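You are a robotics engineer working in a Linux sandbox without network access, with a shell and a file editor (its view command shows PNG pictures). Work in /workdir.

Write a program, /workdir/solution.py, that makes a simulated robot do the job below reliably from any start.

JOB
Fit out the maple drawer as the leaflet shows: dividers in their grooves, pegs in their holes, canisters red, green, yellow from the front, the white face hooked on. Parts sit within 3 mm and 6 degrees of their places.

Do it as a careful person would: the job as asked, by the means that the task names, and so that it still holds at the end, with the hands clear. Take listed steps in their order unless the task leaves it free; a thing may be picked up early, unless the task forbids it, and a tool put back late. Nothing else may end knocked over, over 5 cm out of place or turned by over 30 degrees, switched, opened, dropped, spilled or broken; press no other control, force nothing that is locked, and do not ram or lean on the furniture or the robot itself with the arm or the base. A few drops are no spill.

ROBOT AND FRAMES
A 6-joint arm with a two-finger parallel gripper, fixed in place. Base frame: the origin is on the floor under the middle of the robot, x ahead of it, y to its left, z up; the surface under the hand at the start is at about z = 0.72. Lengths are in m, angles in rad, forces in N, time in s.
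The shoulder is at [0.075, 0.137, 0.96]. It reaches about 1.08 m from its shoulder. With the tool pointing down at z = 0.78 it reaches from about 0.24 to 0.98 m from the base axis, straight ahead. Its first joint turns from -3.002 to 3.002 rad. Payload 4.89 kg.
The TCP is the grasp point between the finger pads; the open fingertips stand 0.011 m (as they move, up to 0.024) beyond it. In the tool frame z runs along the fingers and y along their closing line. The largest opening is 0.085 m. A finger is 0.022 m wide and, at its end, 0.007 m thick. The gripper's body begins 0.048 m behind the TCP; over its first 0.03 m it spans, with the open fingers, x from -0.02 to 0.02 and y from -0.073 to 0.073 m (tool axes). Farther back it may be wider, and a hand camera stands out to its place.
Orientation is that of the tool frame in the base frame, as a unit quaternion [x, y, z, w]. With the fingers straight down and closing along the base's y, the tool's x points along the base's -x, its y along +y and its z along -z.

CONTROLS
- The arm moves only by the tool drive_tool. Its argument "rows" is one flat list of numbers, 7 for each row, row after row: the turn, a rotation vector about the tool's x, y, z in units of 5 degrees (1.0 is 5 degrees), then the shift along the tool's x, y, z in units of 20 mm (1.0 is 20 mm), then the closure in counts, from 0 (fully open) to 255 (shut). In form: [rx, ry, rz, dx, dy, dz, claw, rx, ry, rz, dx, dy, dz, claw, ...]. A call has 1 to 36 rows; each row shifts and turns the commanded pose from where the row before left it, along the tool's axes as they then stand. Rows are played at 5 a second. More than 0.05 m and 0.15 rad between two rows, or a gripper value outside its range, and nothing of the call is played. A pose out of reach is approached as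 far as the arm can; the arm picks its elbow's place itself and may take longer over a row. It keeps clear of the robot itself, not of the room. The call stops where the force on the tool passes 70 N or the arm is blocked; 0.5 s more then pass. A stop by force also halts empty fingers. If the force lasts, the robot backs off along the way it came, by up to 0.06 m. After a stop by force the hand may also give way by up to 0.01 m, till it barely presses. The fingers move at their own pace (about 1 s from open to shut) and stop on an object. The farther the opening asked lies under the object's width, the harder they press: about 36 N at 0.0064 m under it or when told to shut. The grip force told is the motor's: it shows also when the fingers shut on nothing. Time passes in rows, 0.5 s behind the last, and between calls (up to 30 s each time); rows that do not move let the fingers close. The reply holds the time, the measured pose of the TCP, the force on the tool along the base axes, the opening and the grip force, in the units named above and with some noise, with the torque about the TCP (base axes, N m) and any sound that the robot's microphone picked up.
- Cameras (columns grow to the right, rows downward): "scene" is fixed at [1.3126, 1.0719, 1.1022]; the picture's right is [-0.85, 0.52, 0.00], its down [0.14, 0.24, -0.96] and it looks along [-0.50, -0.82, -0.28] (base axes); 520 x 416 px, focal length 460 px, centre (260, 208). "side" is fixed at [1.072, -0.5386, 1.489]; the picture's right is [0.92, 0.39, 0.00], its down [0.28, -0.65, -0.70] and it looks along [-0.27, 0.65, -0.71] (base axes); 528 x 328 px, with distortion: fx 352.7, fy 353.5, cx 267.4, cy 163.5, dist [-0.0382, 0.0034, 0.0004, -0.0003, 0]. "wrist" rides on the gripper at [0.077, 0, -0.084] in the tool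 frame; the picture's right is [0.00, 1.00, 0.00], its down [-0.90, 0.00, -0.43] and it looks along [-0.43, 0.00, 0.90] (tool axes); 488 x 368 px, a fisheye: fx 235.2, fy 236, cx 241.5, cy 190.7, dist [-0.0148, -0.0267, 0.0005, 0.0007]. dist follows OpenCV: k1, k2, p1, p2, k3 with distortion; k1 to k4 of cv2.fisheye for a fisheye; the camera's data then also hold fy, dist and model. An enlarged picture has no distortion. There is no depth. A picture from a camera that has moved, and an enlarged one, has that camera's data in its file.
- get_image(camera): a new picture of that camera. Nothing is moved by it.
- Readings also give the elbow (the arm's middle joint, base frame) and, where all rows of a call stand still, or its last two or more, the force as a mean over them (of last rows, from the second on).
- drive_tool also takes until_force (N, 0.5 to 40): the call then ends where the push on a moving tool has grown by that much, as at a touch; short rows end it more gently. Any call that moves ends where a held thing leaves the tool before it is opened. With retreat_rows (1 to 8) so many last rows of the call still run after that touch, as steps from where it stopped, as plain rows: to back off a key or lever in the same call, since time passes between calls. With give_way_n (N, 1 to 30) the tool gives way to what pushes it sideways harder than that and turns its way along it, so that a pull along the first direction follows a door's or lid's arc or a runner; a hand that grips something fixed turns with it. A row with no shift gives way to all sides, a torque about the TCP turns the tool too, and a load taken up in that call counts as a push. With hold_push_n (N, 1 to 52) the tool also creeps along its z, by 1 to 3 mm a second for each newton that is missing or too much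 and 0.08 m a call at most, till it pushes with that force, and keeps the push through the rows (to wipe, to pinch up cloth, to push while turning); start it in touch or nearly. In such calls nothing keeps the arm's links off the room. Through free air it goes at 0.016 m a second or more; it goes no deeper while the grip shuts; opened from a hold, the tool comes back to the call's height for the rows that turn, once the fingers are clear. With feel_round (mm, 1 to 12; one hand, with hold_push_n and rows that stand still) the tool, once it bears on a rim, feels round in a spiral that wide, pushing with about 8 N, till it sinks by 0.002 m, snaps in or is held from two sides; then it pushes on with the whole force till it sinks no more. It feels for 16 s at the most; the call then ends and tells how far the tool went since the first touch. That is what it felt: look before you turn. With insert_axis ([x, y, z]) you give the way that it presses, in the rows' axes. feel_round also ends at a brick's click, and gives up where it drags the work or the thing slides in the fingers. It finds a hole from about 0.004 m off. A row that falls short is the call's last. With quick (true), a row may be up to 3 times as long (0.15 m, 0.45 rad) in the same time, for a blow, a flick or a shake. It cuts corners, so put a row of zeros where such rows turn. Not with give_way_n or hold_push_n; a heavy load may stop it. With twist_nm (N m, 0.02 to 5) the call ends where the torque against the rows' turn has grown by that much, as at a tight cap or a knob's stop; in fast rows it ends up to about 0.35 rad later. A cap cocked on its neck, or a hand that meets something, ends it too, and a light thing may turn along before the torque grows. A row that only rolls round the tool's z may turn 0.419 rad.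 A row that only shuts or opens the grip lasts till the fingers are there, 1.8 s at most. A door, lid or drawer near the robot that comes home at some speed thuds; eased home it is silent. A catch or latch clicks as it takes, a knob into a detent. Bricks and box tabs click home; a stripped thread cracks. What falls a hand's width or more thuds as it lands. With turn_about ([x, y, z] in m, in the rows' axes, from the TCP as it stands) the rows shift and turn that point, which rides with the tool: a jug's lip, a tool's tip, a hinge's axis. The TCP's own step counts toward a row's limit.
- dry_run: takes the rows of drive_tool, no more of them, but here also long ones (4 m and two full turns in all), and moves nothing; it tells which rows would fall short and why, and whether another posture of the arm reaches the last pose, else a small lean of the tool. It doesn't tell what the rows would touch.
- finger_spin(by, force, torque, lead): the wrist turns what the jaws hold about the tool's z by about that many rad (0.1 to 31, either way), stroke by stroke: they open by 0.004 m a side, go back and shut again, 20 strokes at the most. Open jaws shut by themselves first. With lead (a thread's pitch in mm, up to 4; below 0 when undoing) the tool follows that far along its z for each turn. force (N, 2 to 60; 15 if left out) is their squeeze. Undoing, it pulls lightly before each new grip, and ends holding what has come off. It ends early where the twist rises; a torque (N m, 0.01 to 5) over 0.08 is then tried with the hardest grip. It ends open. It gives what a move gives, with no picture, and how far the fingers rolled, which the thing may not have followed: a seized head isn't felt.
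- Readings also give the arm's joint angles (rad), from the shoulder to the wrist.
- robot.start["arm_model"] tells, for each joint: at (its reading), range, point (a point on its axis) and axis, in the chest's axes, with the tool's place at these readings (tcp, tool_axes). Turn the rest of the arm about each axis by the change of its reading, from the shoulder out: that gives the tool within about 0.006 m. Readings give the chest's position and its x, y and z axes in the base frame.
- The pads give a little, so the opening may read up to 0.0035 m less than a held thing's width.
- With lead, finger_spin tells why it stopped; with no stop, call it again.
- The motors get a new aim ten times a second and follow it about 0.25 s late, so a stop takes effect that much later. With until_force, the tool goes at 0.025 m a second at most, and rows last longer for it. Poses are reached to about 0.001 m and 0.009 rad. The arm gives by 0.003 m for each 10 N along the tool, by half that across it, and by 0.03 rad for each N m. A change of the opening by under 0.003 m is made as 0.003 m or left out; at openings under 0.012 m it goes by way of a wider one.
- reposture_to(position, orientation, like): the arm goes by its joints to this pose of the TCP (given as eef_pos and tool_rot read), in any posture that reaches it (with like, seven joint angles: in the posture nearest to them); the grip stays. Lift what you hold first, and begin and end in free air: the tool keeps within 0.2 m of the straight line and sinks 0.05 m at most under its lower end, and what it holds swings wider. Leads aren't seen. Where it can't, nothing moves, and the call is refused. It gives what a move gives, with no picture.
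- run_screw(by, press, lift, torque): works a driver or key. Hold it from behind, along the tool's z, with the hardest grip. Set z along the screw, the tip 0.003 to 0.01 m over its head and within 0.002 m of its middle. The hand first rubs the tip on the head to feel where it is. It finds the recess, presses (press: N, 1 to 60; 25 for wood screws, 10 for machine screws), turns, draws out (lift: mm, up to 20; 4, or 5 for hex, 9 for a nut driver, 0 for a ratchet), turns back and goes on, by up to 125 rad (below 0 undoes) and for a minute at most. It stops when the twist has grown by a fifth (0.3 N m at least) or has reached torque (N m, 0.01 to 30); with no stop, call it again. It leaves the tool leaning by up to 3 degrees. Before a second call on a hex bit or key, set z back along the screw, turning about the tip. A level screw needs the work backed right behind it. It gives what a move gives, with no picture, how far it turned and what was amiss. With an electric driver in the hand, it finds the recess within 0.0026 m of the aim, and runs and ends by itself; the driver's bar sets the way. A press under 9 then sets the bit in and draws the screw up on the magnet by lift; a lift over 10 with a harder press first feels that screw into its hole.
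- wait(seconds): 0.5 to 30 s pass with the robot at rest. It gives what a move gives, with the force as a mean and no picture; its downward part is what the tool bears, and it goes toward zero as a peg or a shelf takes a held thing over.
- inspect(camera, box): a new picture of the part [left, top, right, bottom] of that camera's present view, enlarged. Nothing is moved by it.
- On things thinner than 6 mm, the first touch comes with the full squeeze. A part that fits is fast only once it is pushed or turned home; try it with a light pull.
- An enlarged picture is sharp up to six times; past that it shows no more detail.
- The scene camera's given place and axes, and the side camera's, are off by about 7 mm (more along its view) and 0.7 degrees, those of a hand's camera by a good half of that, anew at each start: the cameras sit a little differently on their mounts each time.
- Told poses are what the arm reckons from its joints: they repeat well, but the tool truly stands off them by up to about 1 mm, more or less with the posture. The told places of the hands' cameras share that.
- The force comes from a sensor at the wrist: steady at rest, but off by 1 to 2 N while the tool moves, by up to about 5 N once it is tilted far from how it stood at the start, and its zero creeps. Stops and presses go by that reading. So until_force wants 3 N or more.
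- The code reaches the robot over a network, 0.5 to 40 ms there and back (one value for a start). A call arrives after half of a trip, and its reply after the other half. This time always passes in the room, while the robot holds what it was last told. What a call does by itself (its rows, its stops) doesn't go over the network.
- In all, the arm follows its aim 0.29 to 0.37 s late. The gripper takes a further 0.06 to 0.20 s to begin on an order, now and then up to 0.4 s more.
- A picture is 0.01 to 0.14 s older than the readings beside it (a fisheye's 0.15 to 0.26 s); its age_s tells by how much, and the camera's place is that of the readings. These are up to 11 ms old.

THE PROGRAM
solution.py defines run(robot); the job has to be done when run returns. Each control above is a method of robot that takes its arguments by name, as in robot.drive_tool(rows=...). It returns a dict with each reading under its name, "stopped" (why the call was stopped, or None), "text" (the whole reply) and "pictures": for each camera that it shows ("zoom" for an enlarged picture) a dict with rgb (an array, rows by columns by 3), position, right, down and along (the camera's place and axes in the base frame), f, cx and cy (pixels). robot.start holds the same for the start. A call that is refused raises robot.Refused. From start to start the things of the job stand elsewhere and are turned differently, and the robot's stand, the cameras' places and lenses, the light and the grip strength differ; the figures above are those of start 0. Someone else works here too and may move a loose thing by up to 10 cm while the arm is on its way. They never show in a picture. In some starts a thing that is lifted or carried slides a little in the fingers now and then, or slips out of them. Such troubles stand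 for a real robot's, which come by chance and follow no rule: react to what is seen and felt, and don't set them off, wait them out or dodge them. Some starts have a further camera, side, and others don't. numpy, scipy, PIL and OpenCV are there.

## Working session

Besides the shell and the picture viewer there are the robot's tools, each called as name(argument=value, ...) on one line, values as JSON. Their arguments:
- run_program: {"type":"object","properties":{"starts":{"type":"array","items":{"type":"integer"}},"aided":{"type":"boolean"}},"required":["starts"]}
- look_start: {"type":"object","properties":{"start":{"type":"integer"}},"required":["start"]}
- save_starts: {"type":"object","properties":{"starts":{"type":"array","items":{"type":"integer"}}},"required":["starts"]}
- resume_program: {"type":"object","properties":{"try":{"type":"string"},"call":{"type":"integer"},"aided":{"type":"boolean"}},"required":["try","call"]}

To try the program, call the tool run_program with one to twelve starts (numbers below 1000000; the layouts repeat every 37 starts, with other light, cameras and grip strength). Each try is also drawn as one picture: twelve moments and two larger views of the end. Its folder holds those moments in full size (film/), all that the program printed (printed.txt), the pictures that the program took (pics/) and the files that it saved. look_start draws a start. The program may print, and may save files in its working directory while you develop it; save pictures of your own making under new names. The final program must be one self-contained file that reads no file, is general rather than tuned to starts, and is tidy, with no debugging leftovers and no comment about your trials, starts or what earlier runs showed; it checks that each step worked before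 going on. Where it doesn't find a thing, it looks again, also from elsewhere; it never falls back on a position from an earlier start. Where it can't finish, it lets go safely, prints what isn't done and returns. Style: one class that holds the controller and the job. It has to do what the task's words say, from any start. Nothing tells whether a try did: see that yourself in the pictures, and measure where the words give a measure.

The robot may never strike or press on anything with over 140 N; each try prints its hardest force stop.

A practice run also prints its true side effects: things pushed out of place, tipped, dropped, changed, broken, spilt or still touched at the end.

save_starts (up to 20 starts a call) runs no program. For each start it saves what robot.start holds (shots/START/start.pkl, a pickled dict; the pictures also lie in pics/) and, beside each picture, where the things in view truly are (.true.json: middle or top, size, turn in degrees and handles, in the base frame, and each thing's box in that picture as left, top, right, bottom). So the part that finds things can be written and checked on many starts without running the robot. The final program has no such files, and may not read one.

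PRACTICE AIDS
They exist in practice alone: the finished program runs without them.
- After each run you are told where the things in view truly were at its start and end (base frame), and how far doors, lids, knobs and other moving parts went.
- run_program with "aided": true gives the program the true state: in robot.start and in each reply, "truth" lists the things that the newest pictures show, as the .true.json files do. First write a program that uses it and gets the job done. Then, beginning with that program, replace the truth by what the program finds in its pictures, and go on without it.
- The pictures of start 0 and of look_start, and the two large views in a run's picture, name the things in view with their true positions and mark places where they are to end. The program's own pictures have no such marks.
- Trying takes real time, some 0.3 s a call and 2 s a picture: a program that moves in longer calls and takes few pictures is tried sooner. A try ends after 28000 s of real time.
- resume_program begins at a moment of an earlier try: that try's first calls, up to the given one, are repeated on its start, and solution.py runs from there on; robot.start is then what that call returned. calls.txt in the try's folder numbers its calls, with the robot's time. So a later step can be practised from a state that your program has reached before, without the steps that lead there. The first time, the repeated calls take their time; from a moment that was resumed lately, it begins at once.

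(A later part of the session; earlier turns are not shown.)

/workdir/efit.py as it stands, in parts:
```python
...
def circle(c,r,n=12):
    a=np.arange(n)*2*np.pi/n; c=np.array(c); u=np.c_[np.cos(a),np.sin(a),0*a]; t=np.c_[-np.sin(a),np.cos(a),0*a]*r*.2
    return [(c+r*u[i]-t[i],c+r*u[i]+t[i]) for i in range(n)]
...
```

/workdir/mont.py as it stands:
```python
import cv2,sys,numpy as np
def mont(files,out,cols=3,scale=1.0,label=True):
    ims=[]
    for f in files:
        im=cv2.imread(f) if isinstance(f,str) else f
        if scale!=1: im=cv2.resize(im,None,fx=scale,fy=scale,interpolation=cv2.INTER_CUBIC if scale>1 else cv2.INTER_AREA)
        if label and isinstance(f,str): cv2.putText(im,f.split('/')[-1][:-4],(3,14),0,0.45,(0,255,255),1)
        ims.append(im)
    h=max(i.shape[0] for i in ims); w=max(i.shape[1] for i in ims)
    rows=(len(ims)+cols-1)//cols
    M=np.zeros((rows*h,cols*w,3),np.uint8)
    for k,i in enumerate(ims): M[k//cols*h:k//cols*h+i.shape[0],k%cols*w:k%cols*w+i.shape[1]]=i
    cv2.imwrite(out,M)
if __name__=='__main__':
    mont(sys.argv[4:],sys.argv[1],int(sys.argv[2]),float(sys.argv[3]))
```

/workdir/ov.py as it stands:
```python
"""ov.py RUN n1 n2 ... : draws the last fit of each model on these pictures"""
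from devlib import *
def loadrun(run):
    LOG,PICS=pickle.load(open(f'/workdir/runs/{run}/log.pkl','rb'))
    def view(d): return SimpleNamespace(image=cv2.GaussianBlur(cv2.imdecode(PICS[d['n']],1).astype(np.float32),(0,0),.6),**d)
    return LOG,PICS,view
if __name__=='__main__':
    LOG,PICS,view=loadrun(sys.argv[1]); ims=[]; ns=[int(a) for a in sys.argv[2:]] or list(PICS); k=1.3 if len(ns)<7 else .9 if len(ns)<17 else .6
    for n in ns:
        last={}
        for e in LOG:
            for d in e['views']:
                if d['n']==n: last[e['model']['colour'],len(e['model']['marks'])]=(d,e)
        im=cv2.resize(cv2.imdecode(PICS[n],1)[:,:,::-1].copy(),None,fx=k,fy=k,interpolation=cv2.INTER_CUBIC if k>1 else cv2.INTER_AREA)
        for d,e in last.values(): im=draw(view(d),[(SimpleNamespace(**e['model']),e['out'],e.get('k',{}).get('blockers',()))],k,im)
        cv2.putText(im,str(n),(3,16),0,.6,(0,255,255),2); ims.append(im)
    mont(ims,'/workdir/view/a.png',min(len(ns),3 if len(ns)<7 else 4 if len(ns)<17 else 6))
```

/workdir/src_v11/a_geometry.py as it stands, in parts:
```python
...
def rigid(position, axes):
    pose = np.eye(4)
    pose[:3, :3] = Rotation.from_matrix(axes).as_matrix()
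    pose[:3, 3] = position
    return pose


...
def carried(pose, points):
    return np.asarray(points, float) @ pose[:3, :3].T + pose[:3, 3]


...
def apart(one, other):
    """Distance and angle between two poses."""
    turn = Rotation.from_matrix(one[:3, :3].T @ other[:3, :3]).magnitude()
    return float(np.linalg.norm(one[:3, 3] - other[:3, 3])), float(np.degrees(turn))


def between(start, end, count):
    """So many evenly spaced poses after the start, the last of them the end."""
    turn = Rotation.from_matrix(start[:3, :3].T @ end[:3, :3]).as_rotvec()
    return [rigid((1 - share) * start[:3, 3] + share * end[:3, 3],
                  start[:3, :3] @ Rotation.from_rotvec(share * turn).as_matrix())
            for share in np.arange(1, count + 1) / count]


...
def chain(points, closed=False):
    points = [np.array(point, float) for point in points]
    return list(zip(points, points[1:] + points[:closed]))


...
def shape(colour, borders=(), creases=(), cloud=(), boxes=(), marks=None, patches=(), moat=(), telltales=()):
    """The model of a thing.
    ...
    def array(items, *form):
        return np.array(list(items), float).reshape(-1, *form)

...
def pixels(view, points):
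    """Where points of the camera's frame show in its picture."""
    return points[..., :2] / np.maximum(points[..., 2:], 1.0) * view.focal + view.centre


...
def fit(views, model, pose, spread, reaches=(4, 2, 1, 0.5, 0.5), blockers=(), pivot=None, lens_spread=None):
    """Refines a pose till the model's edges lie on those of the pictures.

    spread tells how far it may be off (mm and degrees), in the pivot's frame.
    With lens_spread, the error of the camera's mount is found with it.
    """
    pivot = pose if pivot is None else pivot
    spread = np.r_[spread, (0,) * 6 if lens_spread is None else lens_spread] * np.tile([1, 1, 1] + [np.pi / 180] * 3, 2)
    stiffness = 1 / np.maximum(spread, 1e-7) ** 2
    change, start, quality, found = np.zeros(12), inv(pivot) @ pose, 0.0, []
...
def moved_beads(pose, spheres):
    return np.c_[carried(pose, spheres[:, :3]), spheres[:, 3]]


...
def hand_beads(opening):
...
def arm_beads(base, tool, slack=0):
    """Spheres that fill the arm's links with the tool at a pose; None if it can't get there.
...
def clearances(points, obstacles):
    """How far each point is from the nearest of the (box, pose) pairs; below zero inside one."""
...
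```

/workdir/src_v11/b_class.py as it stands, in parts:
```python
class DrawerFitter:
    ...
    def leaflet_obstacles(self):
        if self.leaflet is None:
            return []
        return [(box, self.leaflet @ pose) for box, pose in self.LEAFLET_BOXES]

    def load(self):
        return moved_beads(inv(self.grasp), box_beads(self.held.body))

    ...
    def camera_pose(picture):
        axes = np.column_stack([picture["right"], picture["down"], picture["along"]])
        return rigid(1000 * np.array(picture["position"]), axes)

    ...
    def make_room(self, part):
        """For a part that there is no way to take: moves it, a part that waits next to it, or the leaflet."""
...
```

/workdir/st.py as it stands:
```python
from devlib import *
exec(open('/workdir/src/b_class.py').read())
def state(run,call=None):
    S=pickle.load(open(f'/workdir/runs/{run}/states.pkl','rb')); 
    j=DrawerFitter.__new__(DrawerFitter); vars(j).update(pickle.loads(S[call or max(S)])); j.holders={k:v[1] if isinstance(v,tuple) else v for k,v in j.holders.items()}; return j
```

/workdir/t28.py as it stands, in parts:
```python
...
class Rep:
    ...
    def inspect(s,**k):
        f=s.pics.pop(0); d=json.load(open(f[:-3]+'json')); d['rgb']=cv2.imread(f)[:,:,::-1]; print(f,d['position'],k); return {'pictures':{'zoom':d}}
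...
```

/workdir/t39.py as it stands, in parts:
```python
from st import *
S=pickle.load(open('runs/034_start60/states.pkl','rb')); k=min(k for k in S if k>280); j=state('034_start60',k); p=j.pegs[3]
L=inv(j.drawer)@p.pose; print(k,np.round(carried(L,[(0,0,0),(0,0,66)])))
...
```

resume_program(try="038_start60", call=360, aided=true)

```text
start 60: the program ran to its end; ended at 651 s after 4 calls; force stops 0; side effects: none; picture: runs/039_start60/film.png
truly, at the start (base frame, m): long notched divider middle [0.881, -0.199, 0.748], turned 91.0 degrees; long plain divider middle [0.88, -0.159, 0.748], turned 91.0 degrees; long plain divider middle [0.882, -0.239, 0.748], turned 91.0 degrees; short notched divider middle [0.884, -0.319, 0.748], turned 91.0 degrees; short notched divider middle [0.883, -0.279, 0.748], turned 91.0 degrees; walnut cup peg middle [0.734, -0.28, 0.759], turned 94.0 degrees; walnut cup peg middle [0.686, -0.283, 0.759], turned 94.0 degrees; walnut cup peg middle [0.73, -0.226, 0.759], turned 94.0 degrees; walnut cup peg middle [0.683, -0.229, 0.759], turned 94.0 degrees; walnut cup peg middle [0.727, -0.171, 0.759], turned 94.0 degrees; walnut cup peg middle [0.679, -0.174, 0.759], turned 94.0 degrees; red canister middle [0.804, 0.486, 0.754], turned 130.0 degrees; green canister middle [0.704, 0.492, 0.754], turned 98.0 degrees; yellow canister middle [0.911, 0.473, 0.754], turned 69.0 degrees; white drawer face middle [0.776, 0.343, 0.771], turned -168.0 degrees; leaflet middle [0.502, 0.018, 0.853], turned 97.0 degrees
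truly, at the end (base frame, m): long notched divider middle [0.816, -0.012, 0.75], turned 90.0 degrees; long plain divider middle [0.815, 0.054, 0.75], turned 90.0 degrees; long plain divider middle [0.816, 0.117, 0.75], turned 90.0 degrees; short notched divider middle [0.85, -0.012, 0.75], turned 180.0 degrees; short notched divider middle [0.782, -0.013, 0.75], turned 180.0 degrees; walnut cup peg middle [0.745, -0.285, 0.759], turned 84.0 degrees; walnut cup peg middle [0.815, 0.149, 0.763], turned 123.0 degrees; walnut cup peg middle [0.751, -0.231, 0.759], turned 84.0 degrees; walnut cup peg middle [0.877, 0.203, 0.763], turned 120.0 degrees; walnut cup peg middle [0.529, -0.32, 0.728], turned 120.0 degrees; walnut cup peg middle [0.878, 0.149, 0.763], turned 121.0 degrees; red canister middle [0.804, 0.486, 0.754], turned 130.0 degrees; green canister middle [0.704, 0.492, 0.754], turned 98.0 degrees; yellow canister middle [0.911, 0.473, 0.754], turned 69.0 degrees; white drawer face middle [0.776, 0.343, 0.771], turned -168.0 degrees; peg block middle [0.727, -0.228, 0.728], turned 84.0 degrees
{'stopped': None, 'time': 649.5, 'eef_pos': [0.5626, -0.3008, 0.7906], 'tool_rot': [-0.249, 0.934, -0.064, -0.247], 'contact_force': [-0.9, 0.4, 0.7], 'torque': [-0.04, -0.16, 0.1], 'gripper_width': 0.0304, 'grip_force': 0.0, 'joint angles': [-0.586, 0.654, 0.0, 1.679, 2.084, 2.026, -1.049], 'elbow': [0.2798, -0.1371, 1.297], 'chest position': [0.0001, -0.0, 0.9598], 'chest axes': [[1.0, 0.0, 0.0], [0.0, 1.0, 0.0], [0.0, 0.0, 1.0]], '3.30 times; it has an f, cx and cy of its own': '', 'arm_model': {'at': [-0.19268, 0.02496, 0.0, 1.86942, 1.89455, 1.57062, -0.19234], 'range': [[-2.96706, 2.96706], [-1.65806, 1.95477], [0.0, 0.0], [0.03491, 2.86234], [-1.15192, 4.76475],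 [-2.96706, 2.96706], [-3.05433, 3.05433]], 'point': [[0.06, 0.0, 0.0], [0.0864, 0.1354, 0.0], [0.0864, 0.1354, 0.0], [0.0718, 0.0048, 0.4249], [0.4365, -0.0663, 0.3002], [0.4609, 0.0583, 0.3002], [0.559, 0.0392, 0.2002]], 'axis': [[0.0, 0.0, 1.0], [0.1915, 0.9815, 0.0], [0.0, 0.0, 0.0], [0.1915, 0.9815, 0.0], [-0.1915, -0.9815, 0.0], [-0.9815, 0.1915, -0.0001], [0.0001, 0.0001, -1.0]], 'slides': [False, False, False, False, False, False, False], 'tcp': [0.559, 0.0392, 0.0582], 'tool_axes': [[-1.0, 0.0004, -0.0001], [0.0004, 1.0, 0.0001], [0.0001, 0.0001, -1.0]]}}
time: 650.5
eef_pos: [0.5626, -0.3008, 0.7906]
tool_rot: [-0.249, 0.934, -0.065, -0.247]
contact_force: [-0.4, 0.3, 0.2]
mean force: [-0.69, 0.15, 0.47]
torque: [-0.04, -0.07, 0.07]
gripper_width: 0.0304
grip_force: 0.0
joint angles: [-0.586, 0.654, 0.0, 1.679, 2.084, 2.026, -1.049]
elbow: [0.279, -0.137, 1.2972]
chest position: [0.0001, -0.0, 0.9598]
chest axes: [[1.0, 0.0, 0.0], [0.0, 1.0, 0.0], [0.0, 0.0, 1.0]]
[('peg block', [0.727, -0.228, 0.728], 84.0, 0)]
[('peg block', [0.727, -0.228, 0.728], 84.0, 0)]
```

```bash
cd /workdir && export OMP_NUM_THREADS=1 OPENBLAS_NUM_THREADS=1 && ls runs/039_start60/pics | tail; cat > t45.py <<'E'
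from st import *
from mont import mont
import glob,json
j=state('038_start60',341)
T=rigid([562.6,-300.8,790.6],Rotation.from_quat([-0.249,0.934,-0.064,-0.247]).as_matrix())
arm=arm_beads(j.base,T)
print(np.round(arm[::3]))
fs=sorted(glob.glob('runs/039_start60/pics/*.png'))[-3:]; ims=[]
for f in fs:
    im=cv2.imread(f); c=json.load(open(f[:-4]+'.json')); k=2 if im.shape[1]<600 else 1; im=cv2.resize(im,None,fx=k,fy=k,interpolation=cv2.INTER_CUBIC)
    P=rigid(1000*np.array(c['position']),np.column_stack([c['right'],c['down'],c['along']]))
    def px(p): q=carried(inv(P),p); return k*(q[...,:2]/q[...,2:]*c['f']+[c['cx'],c['cy']]),q[...,2]
    u,z=px(arm[:,:3])
    for a,d,r in list(zip(u,z,arm[:,3]))[::2]: cv2.circle(im,tuple(int(v) for v in a),int(k*r*c['f']/d),(0,255,0),1)
    u,_=px(carried(j.leaflet,[(-56.5,-210,263),(96.5,-210,2),(96.5,210,2),(-56.5,210,263)])); cv2.polylines(im,[np.int32(u)],True,(0,0,255),2)
    ims.append(cv2.resize(im,(640,int(640*im.shape[0]/im.shape[1]))))
mont(ims,'view/a.png',3)
E
python3 t45.py
```

```text
408_zoom.json
408_zoom.png
410_scene.json
410_scene.png
411_side.json
411_side.png
412_zoom.json
412_zoom.png
[[ 136.  115.  960.   52.]
 [ 183.   84. 1032.   52.]
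 [ 229.   54. 1104.   52.]
 [ 275.   23. 1176.   52.]
 [ 321.   -8. 1249.   52.]
 [ 359.  -18. 1297.   60.]
 [ 309.  -93. 1297.   60.]
 [ 276. -143. 1297.   42.]
 [ 320. -173. 1246.   42.]
 [ 364. -202. 1195.   42.]
 [ 409. -231. 1144.   42.]
 [ 453. -261. 1094.   42.]
 [ 497. -290. 1043.   42.]
 [ 517. -292. 1026.   45.]
 [ 559. -230. 1026.   45.]
 [ 586. -189. 1026.   45.]
 [ 646. -229. 1007.   45.]]
```

View /workdir/view/a.png

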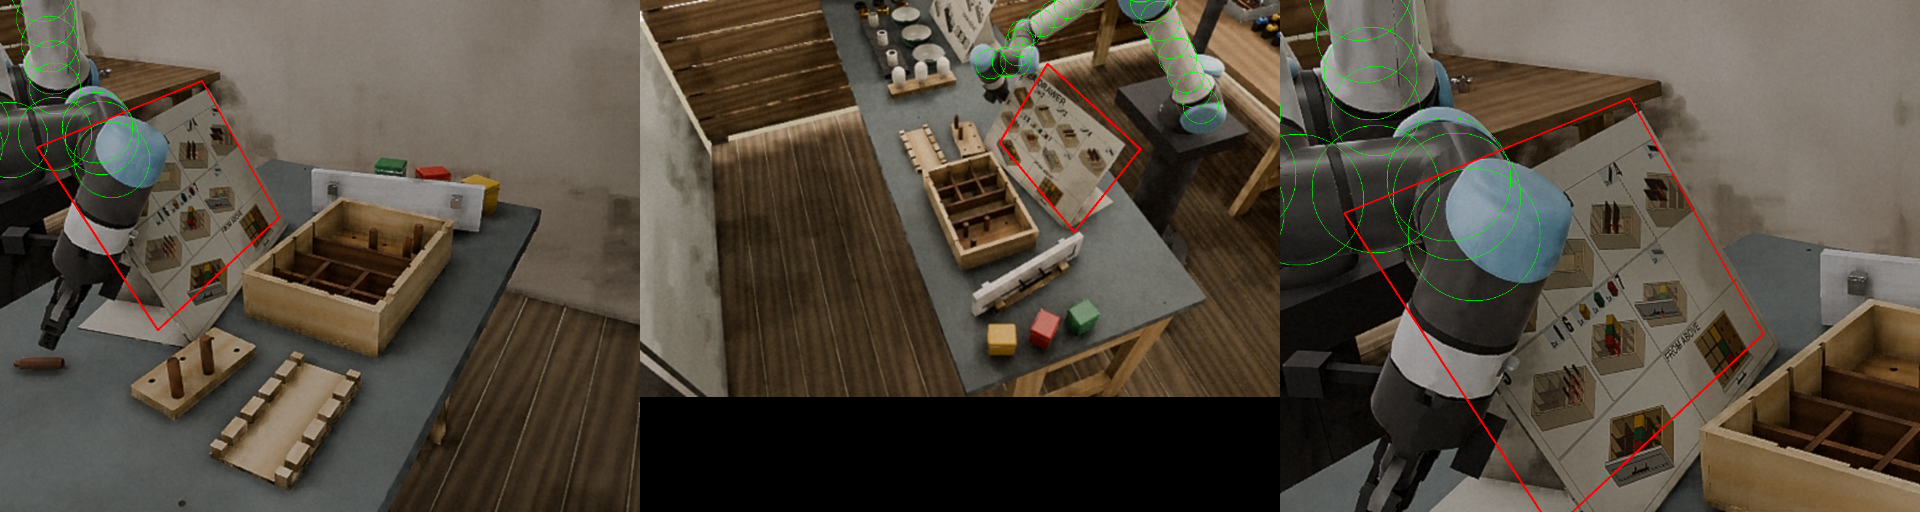

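```bash
cd /workdir && export OMP_NUM_THREADS=1 OPENBLAS_NUM_THREADS=1 && cat > t46.py <<'E'
from st import *
from mont import mont
from ov import loadrun
LOG,PICS,view=loadrun('038_start60'); V={d['n']:d for e in LOG for d in e['views']}
j=state('038_start60',341); ims=[]
for n in (292,294,315,317,319,321,344,346,348,350,367,371):
    v=view(V[n]); im=cv2.imdecode(PICS[n],1)[:,:,::-1].copy()
    for pose,pts in ((j.leaflet,[(-56.5,-210,263),(96.5,-210,2),(96.5,210,2),(-56.5,210,263)]),(j.holders['peg'],[(-40,-78,16),(40,-78,16),(40,78,16),(-40,78,16)])):
        for a,b in chain(pts,True):
            q=carried(inv(v.camera)@pose,np.linspace(a,b,30)); q=q[q[:,2]>30]
            if len(q)>1: cv2.polylines(im,[np.int32(pixels(v,q))],False,(0,0,255),1)
    cv2.putText(im,str(n),(3,16),0,.6,(0,255,255),2); ims.append(cv2.resize(im,(360,360)))
mont(ims,'view/a.png',4)
for n in sorted(V):
    if 320<n<361:
        arm=arm_beads(j.base,V[n]['tool']); print(n,np.round(V[n]['tool'][:3,3]),round(gap(arm,j.leaflet_obstacles())),round(gap(moved_beads(V[n]['tool'],hand_beads(85)),j.leaflet_obstacles())))
E
python3 t46.py
```

```text
321 [704. -60. 955.] 189 151
323 [685. -66. 840.] 50 80
325 [732. -87. 828.] 132 124
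327 [700. -74. 839.] 56 86
329 [683. -77. 840.] 78 74
331 [679. -77. 789.] 35 55
341 [ 561. -309.  791.] 59 42
344 [ 468. -360.  955.] 176 106
346 [ 550. -391.  947.] 188 164
348 [ 478. -310.  955.] 158 62
350 [ 528. -308.  955.] 158 57
352 [ 538. -315.  839.] 75 66
354 [ 578. -359.  821.] 148 119
356 [ 538. -321.  839.] 33 45
358 [ 532. -323.  839.] 42 56
360 [ 563. -301.  791.] 57 35
```

View /workdir/view/a.png

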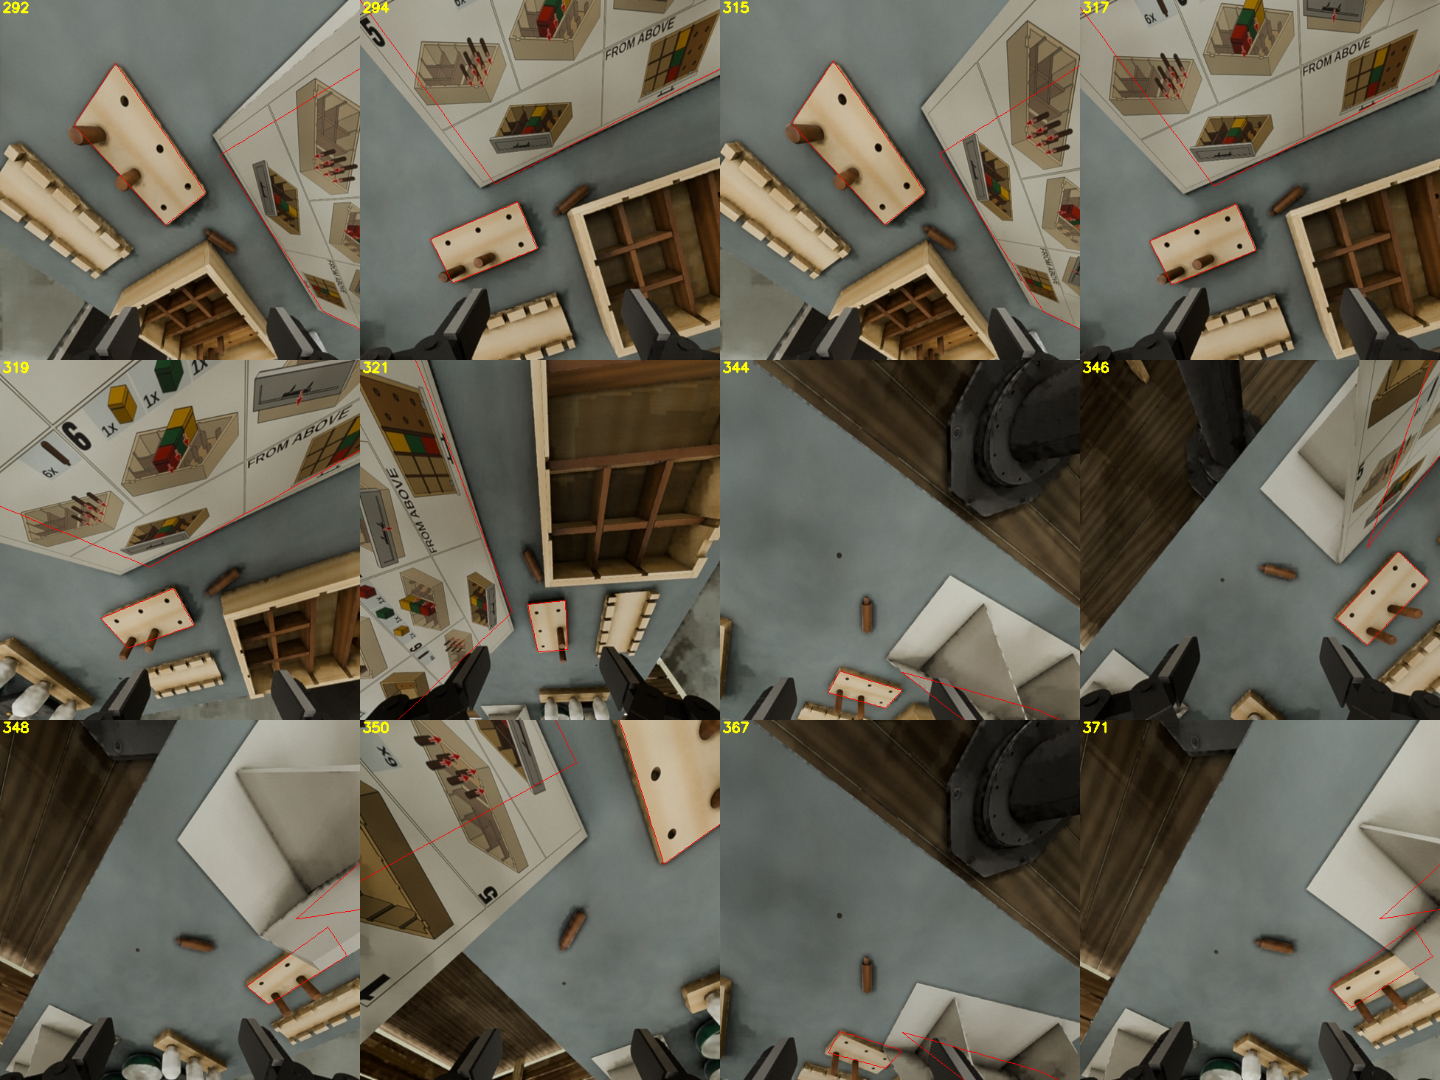

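```bash
cd /workdir && export OMP_NUM_THREADS=1 OPENBLAS_NUM_THREADS=1 && cat > t47.py <<'E'
from st import *
from mont import mont
from ov import loadrun
class Stop(Exception): pass
def show(j,poses):
    ps=[j.aim]+list(poses)
    for a,b in zip(ps,ps[1:]):
        d,an=apart(a,b); row=[]
        for s in between(a,b,max(1,int(np.ceil(max(d/42,an/7.5))))):
            arm=arm_beads(j.base,s,6); c=clearances(arm[:,:3],j.leaflet_obstacles())-arm[:,3]
            row.append('%.0f/%.0f'%(c.min(),gap(moved_beads(s,hand_beads(0)),j.leaflet_obstacles())))
        print(np.round(b[:3,3]),np.round(b[:3,2],2),' '.join(row))
    raise Stop
for call in (283,306):
    j=state('038_start60',call); j.glide=lambda poses,pace=42:show(j,poses); j.set_fingers=lambda o:setattr(j,'opening',o)
    try: j.make_room(j.pegs[3])
    except Stop: pass
LOG,PICS,view=loadrun('034_start60'); V={d['n']:d for e in LOG for d in e['views']}
ims=[]
for n in [n for n in sorted(V) if n<8 or 245<n<284]:
    v=view(V[n]); im=cv2.imdecode(PICS[n],1)[:,:,::-1].copy()
    for pose,pts in ((j.leaflet,[(-56.5,-210,263),(96.5,-210,2),(96.5,210,2),(-56.5,210,263)]),):
        for a,b in chain(pts,True):
            q=carried(inv(v.camera)@pose,np.linspace(a,b,30)); q=q[q[:,2]>30]
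            if len(q)>1: cv2.polylines(im,[np.int32(pixels(v,q))],False,(0,0,255),1)
    cv2.putText(im,str(n),(3,16),0,.6,(0,255,255),2); ims.append(cv2.resize(im,(300,300)))
mont(ims,'view/a.png',5)
E
python3 t47.py
```

```text
[688. -84. 825.] [ 0.    0.64 -0.77] 69/98 57/94 46/90 37/87 30/85 25/84 22/83 21/77 21/70 23/63 25/58 30/54 38/52 48/50 60/50 74/51 89/53
[688. -84. 780.] [ 0.    0.64 -0.77] 79/42 69/31
[686. -82. 824.] [ 0.    0.64 -0.77] 67/96 55/92 45/88 36/85 29/83 24/82 21/81 21/75 20/68 21/61 23/56 28/52 36/50 46/48 58/48 72/49 87/51
[686. -82. 779.] [ 0.    0.64 -0.77] 77/40 67/29
```

View /workdir/view/a.png

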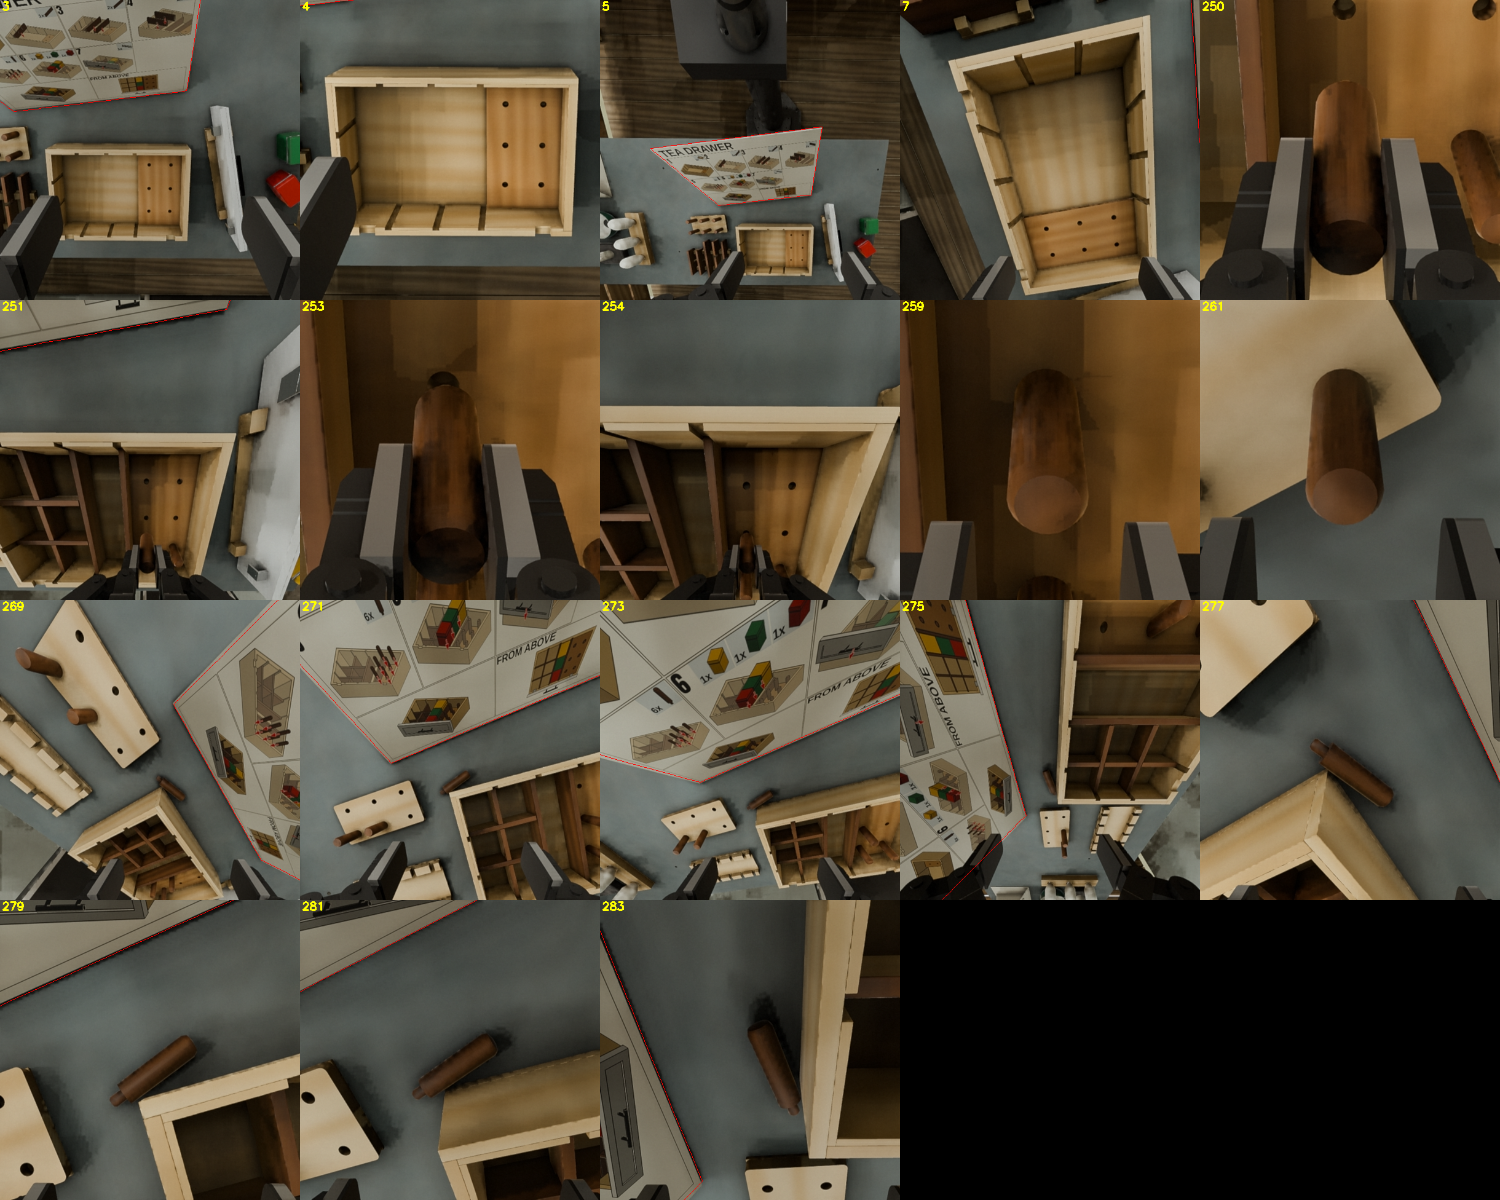

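```bash
cd /workdir && cat > solution.py <<'E'
import pickle, numpy as np
from scipy.spatial.transform import Rotation as R
def run(robot):
    out=[]
    def shots(r):
        p=np.array(r['eef_pos']); z=R.from_quat(r['tool_rot']).as_matrix()[:,2]; w=p-0.242*z; w=w*[.92,1,1]+[0,-.05,0]
        for cam in ('scene','side'):
            c=robot.start['pictures'].get(cam) or robot.get_image(camera=cam)['pictures'][cam]
            d=w-np.array(c['position']); q=np.array([d@c['right'],d@c['down']])/(d@c['along'])*c['f']+[c['cx'],c['cy']]; h=0.22/(d@c['along'])*c['f']
            H,W=c['rgb'].shape[:2]; box=[int(max(q[0]-h,0)),int(max(q[1]-h,0)),int(min(q[0]+h,W)),int(min(q[1]+h,H))]
            try: out.append((r['eef_pos'],r['tool_rot'],robot.inspect(camera=cam,box=box)['pictures']['zoom']))
            except robot.Refused as e: print(e,box)
    r=robot.drive_tool(rows=[0,0,0,0,0,-2,0]*3+[0]*14)
    for pos,e in (((0.85,-0.2,0.95),(0,180,0)),((0.85,0.05,0.87),(0,180,0)),((0.85,0.2,0.9),(30,180,0))):
        r=robot.reposture_to(position=list(pos),orientation=list(R.from_euler('xyz',e,degrees=True).as_quat())); r=robot.wait(seconds=.5); shots(r)
    pickle.dump(out,open('arm.pkl','wb'))
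E
```

```text
(no output)
```

resume_program(try="038_start60", call=360)

```text
start 60: the program ran to its end; ended at 659 s after 19 calls; force stops 0; side effects: none; picture: runs/040_start60/film.png
truly, at the start (base frame, m): long notched divider middle [0.881, -0.199, 0.748], turned 91.0 degrees; long plain divider middle [0.88, -0.159, 0.748], turned 91.0 degrees; long plain divider middle [0.882, -0.239, 0.748], turned 91.0 degrees; short notched divider middle [0.884, -0.319, 0.748], turned 91.0 degrees; short notched divider middle [0.883, -0.279, 0.748], turned 91.0 degrees; walnut cup peg middle [0.734, -0.28, 0.759], turned 94.0 degrees; walnut cup peg middle [0.686, -0.283, 0.759], turned 94.0 degrees; walnut cup peg middle [0.73, -0.226, 0.759], turned 94.0 degrees; walnut cup peg middle [0.683, -0.229, 0.759], turned 94.0 degrees; walnut cup peg middle [0.727, -0.171, 0.759], turned 94.0 degrees; walnut cup peg middle [0.679, -0.174, 0.759], turned 94.0 degrees; red canister middle [0.804, 0.486, 0.754], turned 130.0 degrees; green canister middle [0.704, 0.492, 0.754], turned 98.0 degrees; yellow canister middle [0.911, 0.473, 0.754], turned 69.0 degrees; white drawer face middle [0.776, 0.343, 0.771], turned -168.0 degrees; leaflet middle [0.502, 0.018, 0.853], turned 97.0 degrees
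truly, at the end (base frame, m): long notched divider middle [0.816, -0.012, 0.75], turned 90.0 degrees; long plain divider middle [0.815, 0.054, 0.75], turned 90.0 degrees; long plain divider middle [0.816, 0.117, 0.75], turned 90.0 degrees; short notched divider middle [0.85, -0.012, 0.75], turned 180.0 degrees; short notched divider middle [0.782, -0.013, 0.75], turned 180.0 degrees; walnut cup peg middle [0.749, -0.285, 0.759], turned 79.0 degrees; walnut cup peg middle [0.815, 0.149, 0.763], turned 123.0 degrees; walnut cup peg middle [0.76, -0.232, 0.759], turned 74.0 degrees; walnut cup peg middle [0.877, 0.203, 0.763], turned 120.0 degrees; walnut cup peg middle [0.529, -0.32, 0.728], turned 120.0 degrees; walnut cup peg middle [0.878, 0.149, 0.763], turned 121.0 degrees; red canister middle [0.804, 0.486, 0.754], turned 130.0 degrees; green canister middle [0.704, 0.492, 0.754], turned 98.0 degrees; yellow canister middle [0.911, 0.473, 0.754], turned 69.0 degrees; white drawer face middle [0.776, 0.343, 0.771], turned -168.0 degrees; maple drawer box middle [0.815, 0.08, 0.759], turned 90.0 degrees
```

```bash
cd /workdir && export OMP_NUM_THREADS=1 OPENBLAS_NUM_THREADS=1 && cat > t48.py <<'E'
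from st import *
from mont import mont
import glob
j=state('038_start60',341); ims=[]
for p,q,c in pickle.load(open(sorted(glob.glob('runs/*/arm.pkl'))[-1],'rb')):
    T=rigid(1000*np.array(p),Rotation.from_quat(q).as_matrix()); arm=np.r_[arm_beads(j.base,T),moved_beads(T,hand_beads(85))]
    k=560/c['rgb'].shape[1]; im=cv2.resize(c['rgb'][:,:,::-1].copy(),None,fx=k,fy=k,interpolation=cv2.INTER_CUBIC)
    P=j.camera_pose(c); s=carried(inv(P),arm[:,:3]); u=k*(s[:,:2]/s[:,2:]*c['f']+[c['cx'],c['cy']]); m=np.zeros(im.shape[:2],np.uint8)
    for a,d,r in zip(u,s[:,2],arm[:,3]): cv2.circle(m,tuple(int(v) for v in a),int(k*r*c['f']/d),255,-1)
    cv2.drawContours(im,cv2.findContours(m,cv2.RETR_LIST,cv2.CHAIN_APPROX_NONE)[0],-1,(0,255,0),1); cv2.putText(im,'%.2f mm/px'%(s[len(s)//2,2]/k/c['f']),(3,16),0,.6,(0,255,255),2); ims.append(im)
mont(ims,'view/a.png',3)
E
python3 t48.py
```

```text
(no output)
```

View /workdir/view/a.png

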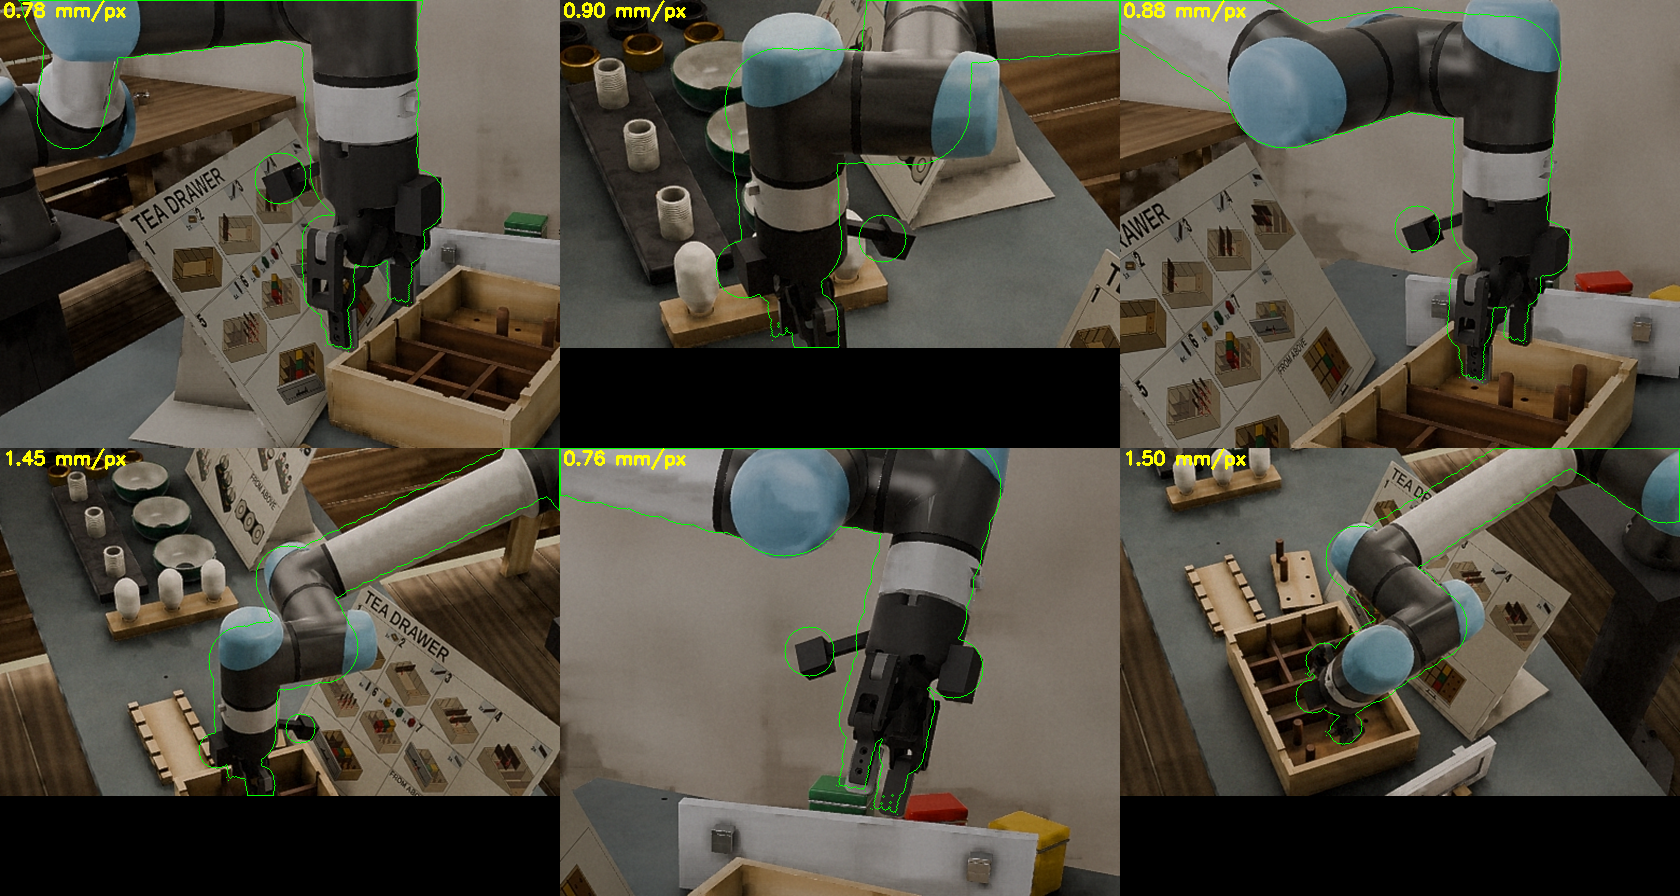

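```bash
cd /workdir && export OMP_NUM_THREADS=1 OPENBLAS_NUM_THREADS=1 && grep -h "^  #" runs/*/dev.txt | sed -n 's/.* w[0-9.]* \(.\+\)/\1/p' | sed 's/[0-9]\+/N/g' | cut -c1-75 | sort | uniq -c | sort -rn | head -20; cat mock.py | head -60
```

```text
    225 stopped in row N: the force on the tool changed by as much as was aske
     74 stopped in row N: the force on the tool changed by as much as was ask
     32 stopped in row N: the held thing left the tool; the commanded pose is 
     30  heard: thud
     20 stopped in row N: the arm was blocked (forearm on something outside); 
      7 stopped in row N: the held thing left the tool; the commanded pose is  hear
      4 stopped in row N: the held thing left the tool; the commanded pose is
      2 stopped in row N: the held thing left the tool; the commanded pose is heard
      1 stopped in row N: the force on the tool passed its limit at N N (the 
      1 stopped in row N: the force on the tool passed its limit at N N (the
      1  heard: thud, thud, thud, thud
      1  heard: thud, thud
"""kinematic mock of the robot: runs the real planning code with known poses"""
from devlib import *
import lay, copy, warnings, phys, traceback
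warnings.simplefilter('ignore')
exec(open('/workdir/src/b_class.py').read())
DR=pickle.load(open('/workdir/drawers.pkl','rb'))
class R: pass
class Drop(Exception): pass
class Mock(DrawerFitter):
    near=False
    def say(self,*a): self.notes.append(' '.join(map(str,a)))
    def true_obstacles(self,but):
        found=[(p.body,self.truth[p.name]) for p in self.parts if p is not but and p is not self.held and p.kind!='peg']
        found+=[(((-7,-7,0),(7,7,66)),self.truth[p.name]) for p in self.pegs if p is not but and p is not self.held]
        return found+self.fixtures()+self.leaflet_obstacles()+[(self.TABLE_BOX,frame(z=TABLE))]
    def play(self,rows,**o):
        for row in rows:
            to=self.tool@rigid(20*np.array(row[3:6]),Rotation.from_rotvec(5*np.array(row[:3]),degrees=True).as_matrix())
            want=85.3-.335*row[6]
            if self.held and self.watch is not None and not o and apart(self.tool,to)[0]>.01: self.watch.append((self.tool,to,self.grasp))
            if self.checking and apart(self.tool,to)[0]>.01:
                hand=np.r_[hand_beads(self.opening),self.load()] if self.held else hand_beads(self.opening)
                for t in between(self.tool,to,3):
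                    g=self.room(t,hand,self.true_obstacles(self.target if self.near else None))
                    if g<self.worst[0]-.01 and not o and not (self.held and self.step=='take'): self.worst=(g,self.step)
            self.tool=to
            if not self.held: self.opening=max(min(want,85),0)
        self.tool=self.aim
        return True
    def set_fingers(self,opening):
        self.aim_fingers(opening); self.opening=opening
        if opening==0 and self.choice is not None: self.opening=self.width_of(self.target,self.choice.grasp)
    def take(self,part,choice):
        self.choice,self.target,self.step,self.near=choice,part,'take',False
        self.say(('take' if choice.rest is None else 'hold')+('' if part is self.main else '*'),'c%.0f s%.0f o%.0f'%(choice.cost,slant(choice.pose@choice.grip),choice.opening)); super().take(part,choice); self.choice=None
    def fit_part(self,part): self.main=part; return super().fit_part(part)
    def make_room(self,part):
        n=len(self.notes)
        try: return super().make_room(part)
        except RuntimeError: self.setbacks+=9; raise
    def check_place(self,part):
        if self.is_hidden(part): self.say("hidden",part.name)
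        self.near=True; return 0
    def set_down(self,part,rest):
        self.step='set'; super().set_down(part,rest); self.truth[part.name]=P=phys.settle(part,part.trail[-1],self.true_obstacles(part)) if part.pose is None else part.pose
        self.say('set',np.round(carried(inv(self.drawer)@P,(0,0,part.size[2]/2))),'up%.1f'%P[2,2])
    def locate(self,part):
        self.step='look'; self.near=False; P=self.truth[part.name]; part.pose=P; part.slot=None
        if part.kind=='peg': part.pose=P@frame(yaw=np.degrees(np.arctan2(P[2,1],P[2,0])))
        part.done=self.is_in_place(part); self.aim_fingers(85)
        if self.checking: self.views_round(carried(P,middle_of(part.model)),170+.4*max(part.size),lambda:0)
    def move_leaflet(self,goal):
        if self.leaflet_grip(self.leaflet_path(goal)) is None: raise RuntimeError('leaflet')
        self.say('leaflet',np.round((goal-self.leaflet)[:2,3])); self.leaflet=goal; self.aim=self.tool=self.within_reach(self.leaflet@frame(220,0,520,pitch=20)@DOWN)
    def level(self,part):
        self.travel(shifted(self.drawer@part.ledge@self.grasp,z=self.sag()+5)); self.aim=self.tool=shifted(self.drawer@part.ledge@self.grasp,z=14); return True
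    def sight(self,part): pass
    def pressed(self,free): return False
    def pass_stages(self,*a): self.watch=None; return True
    def put_in(self,part):
```

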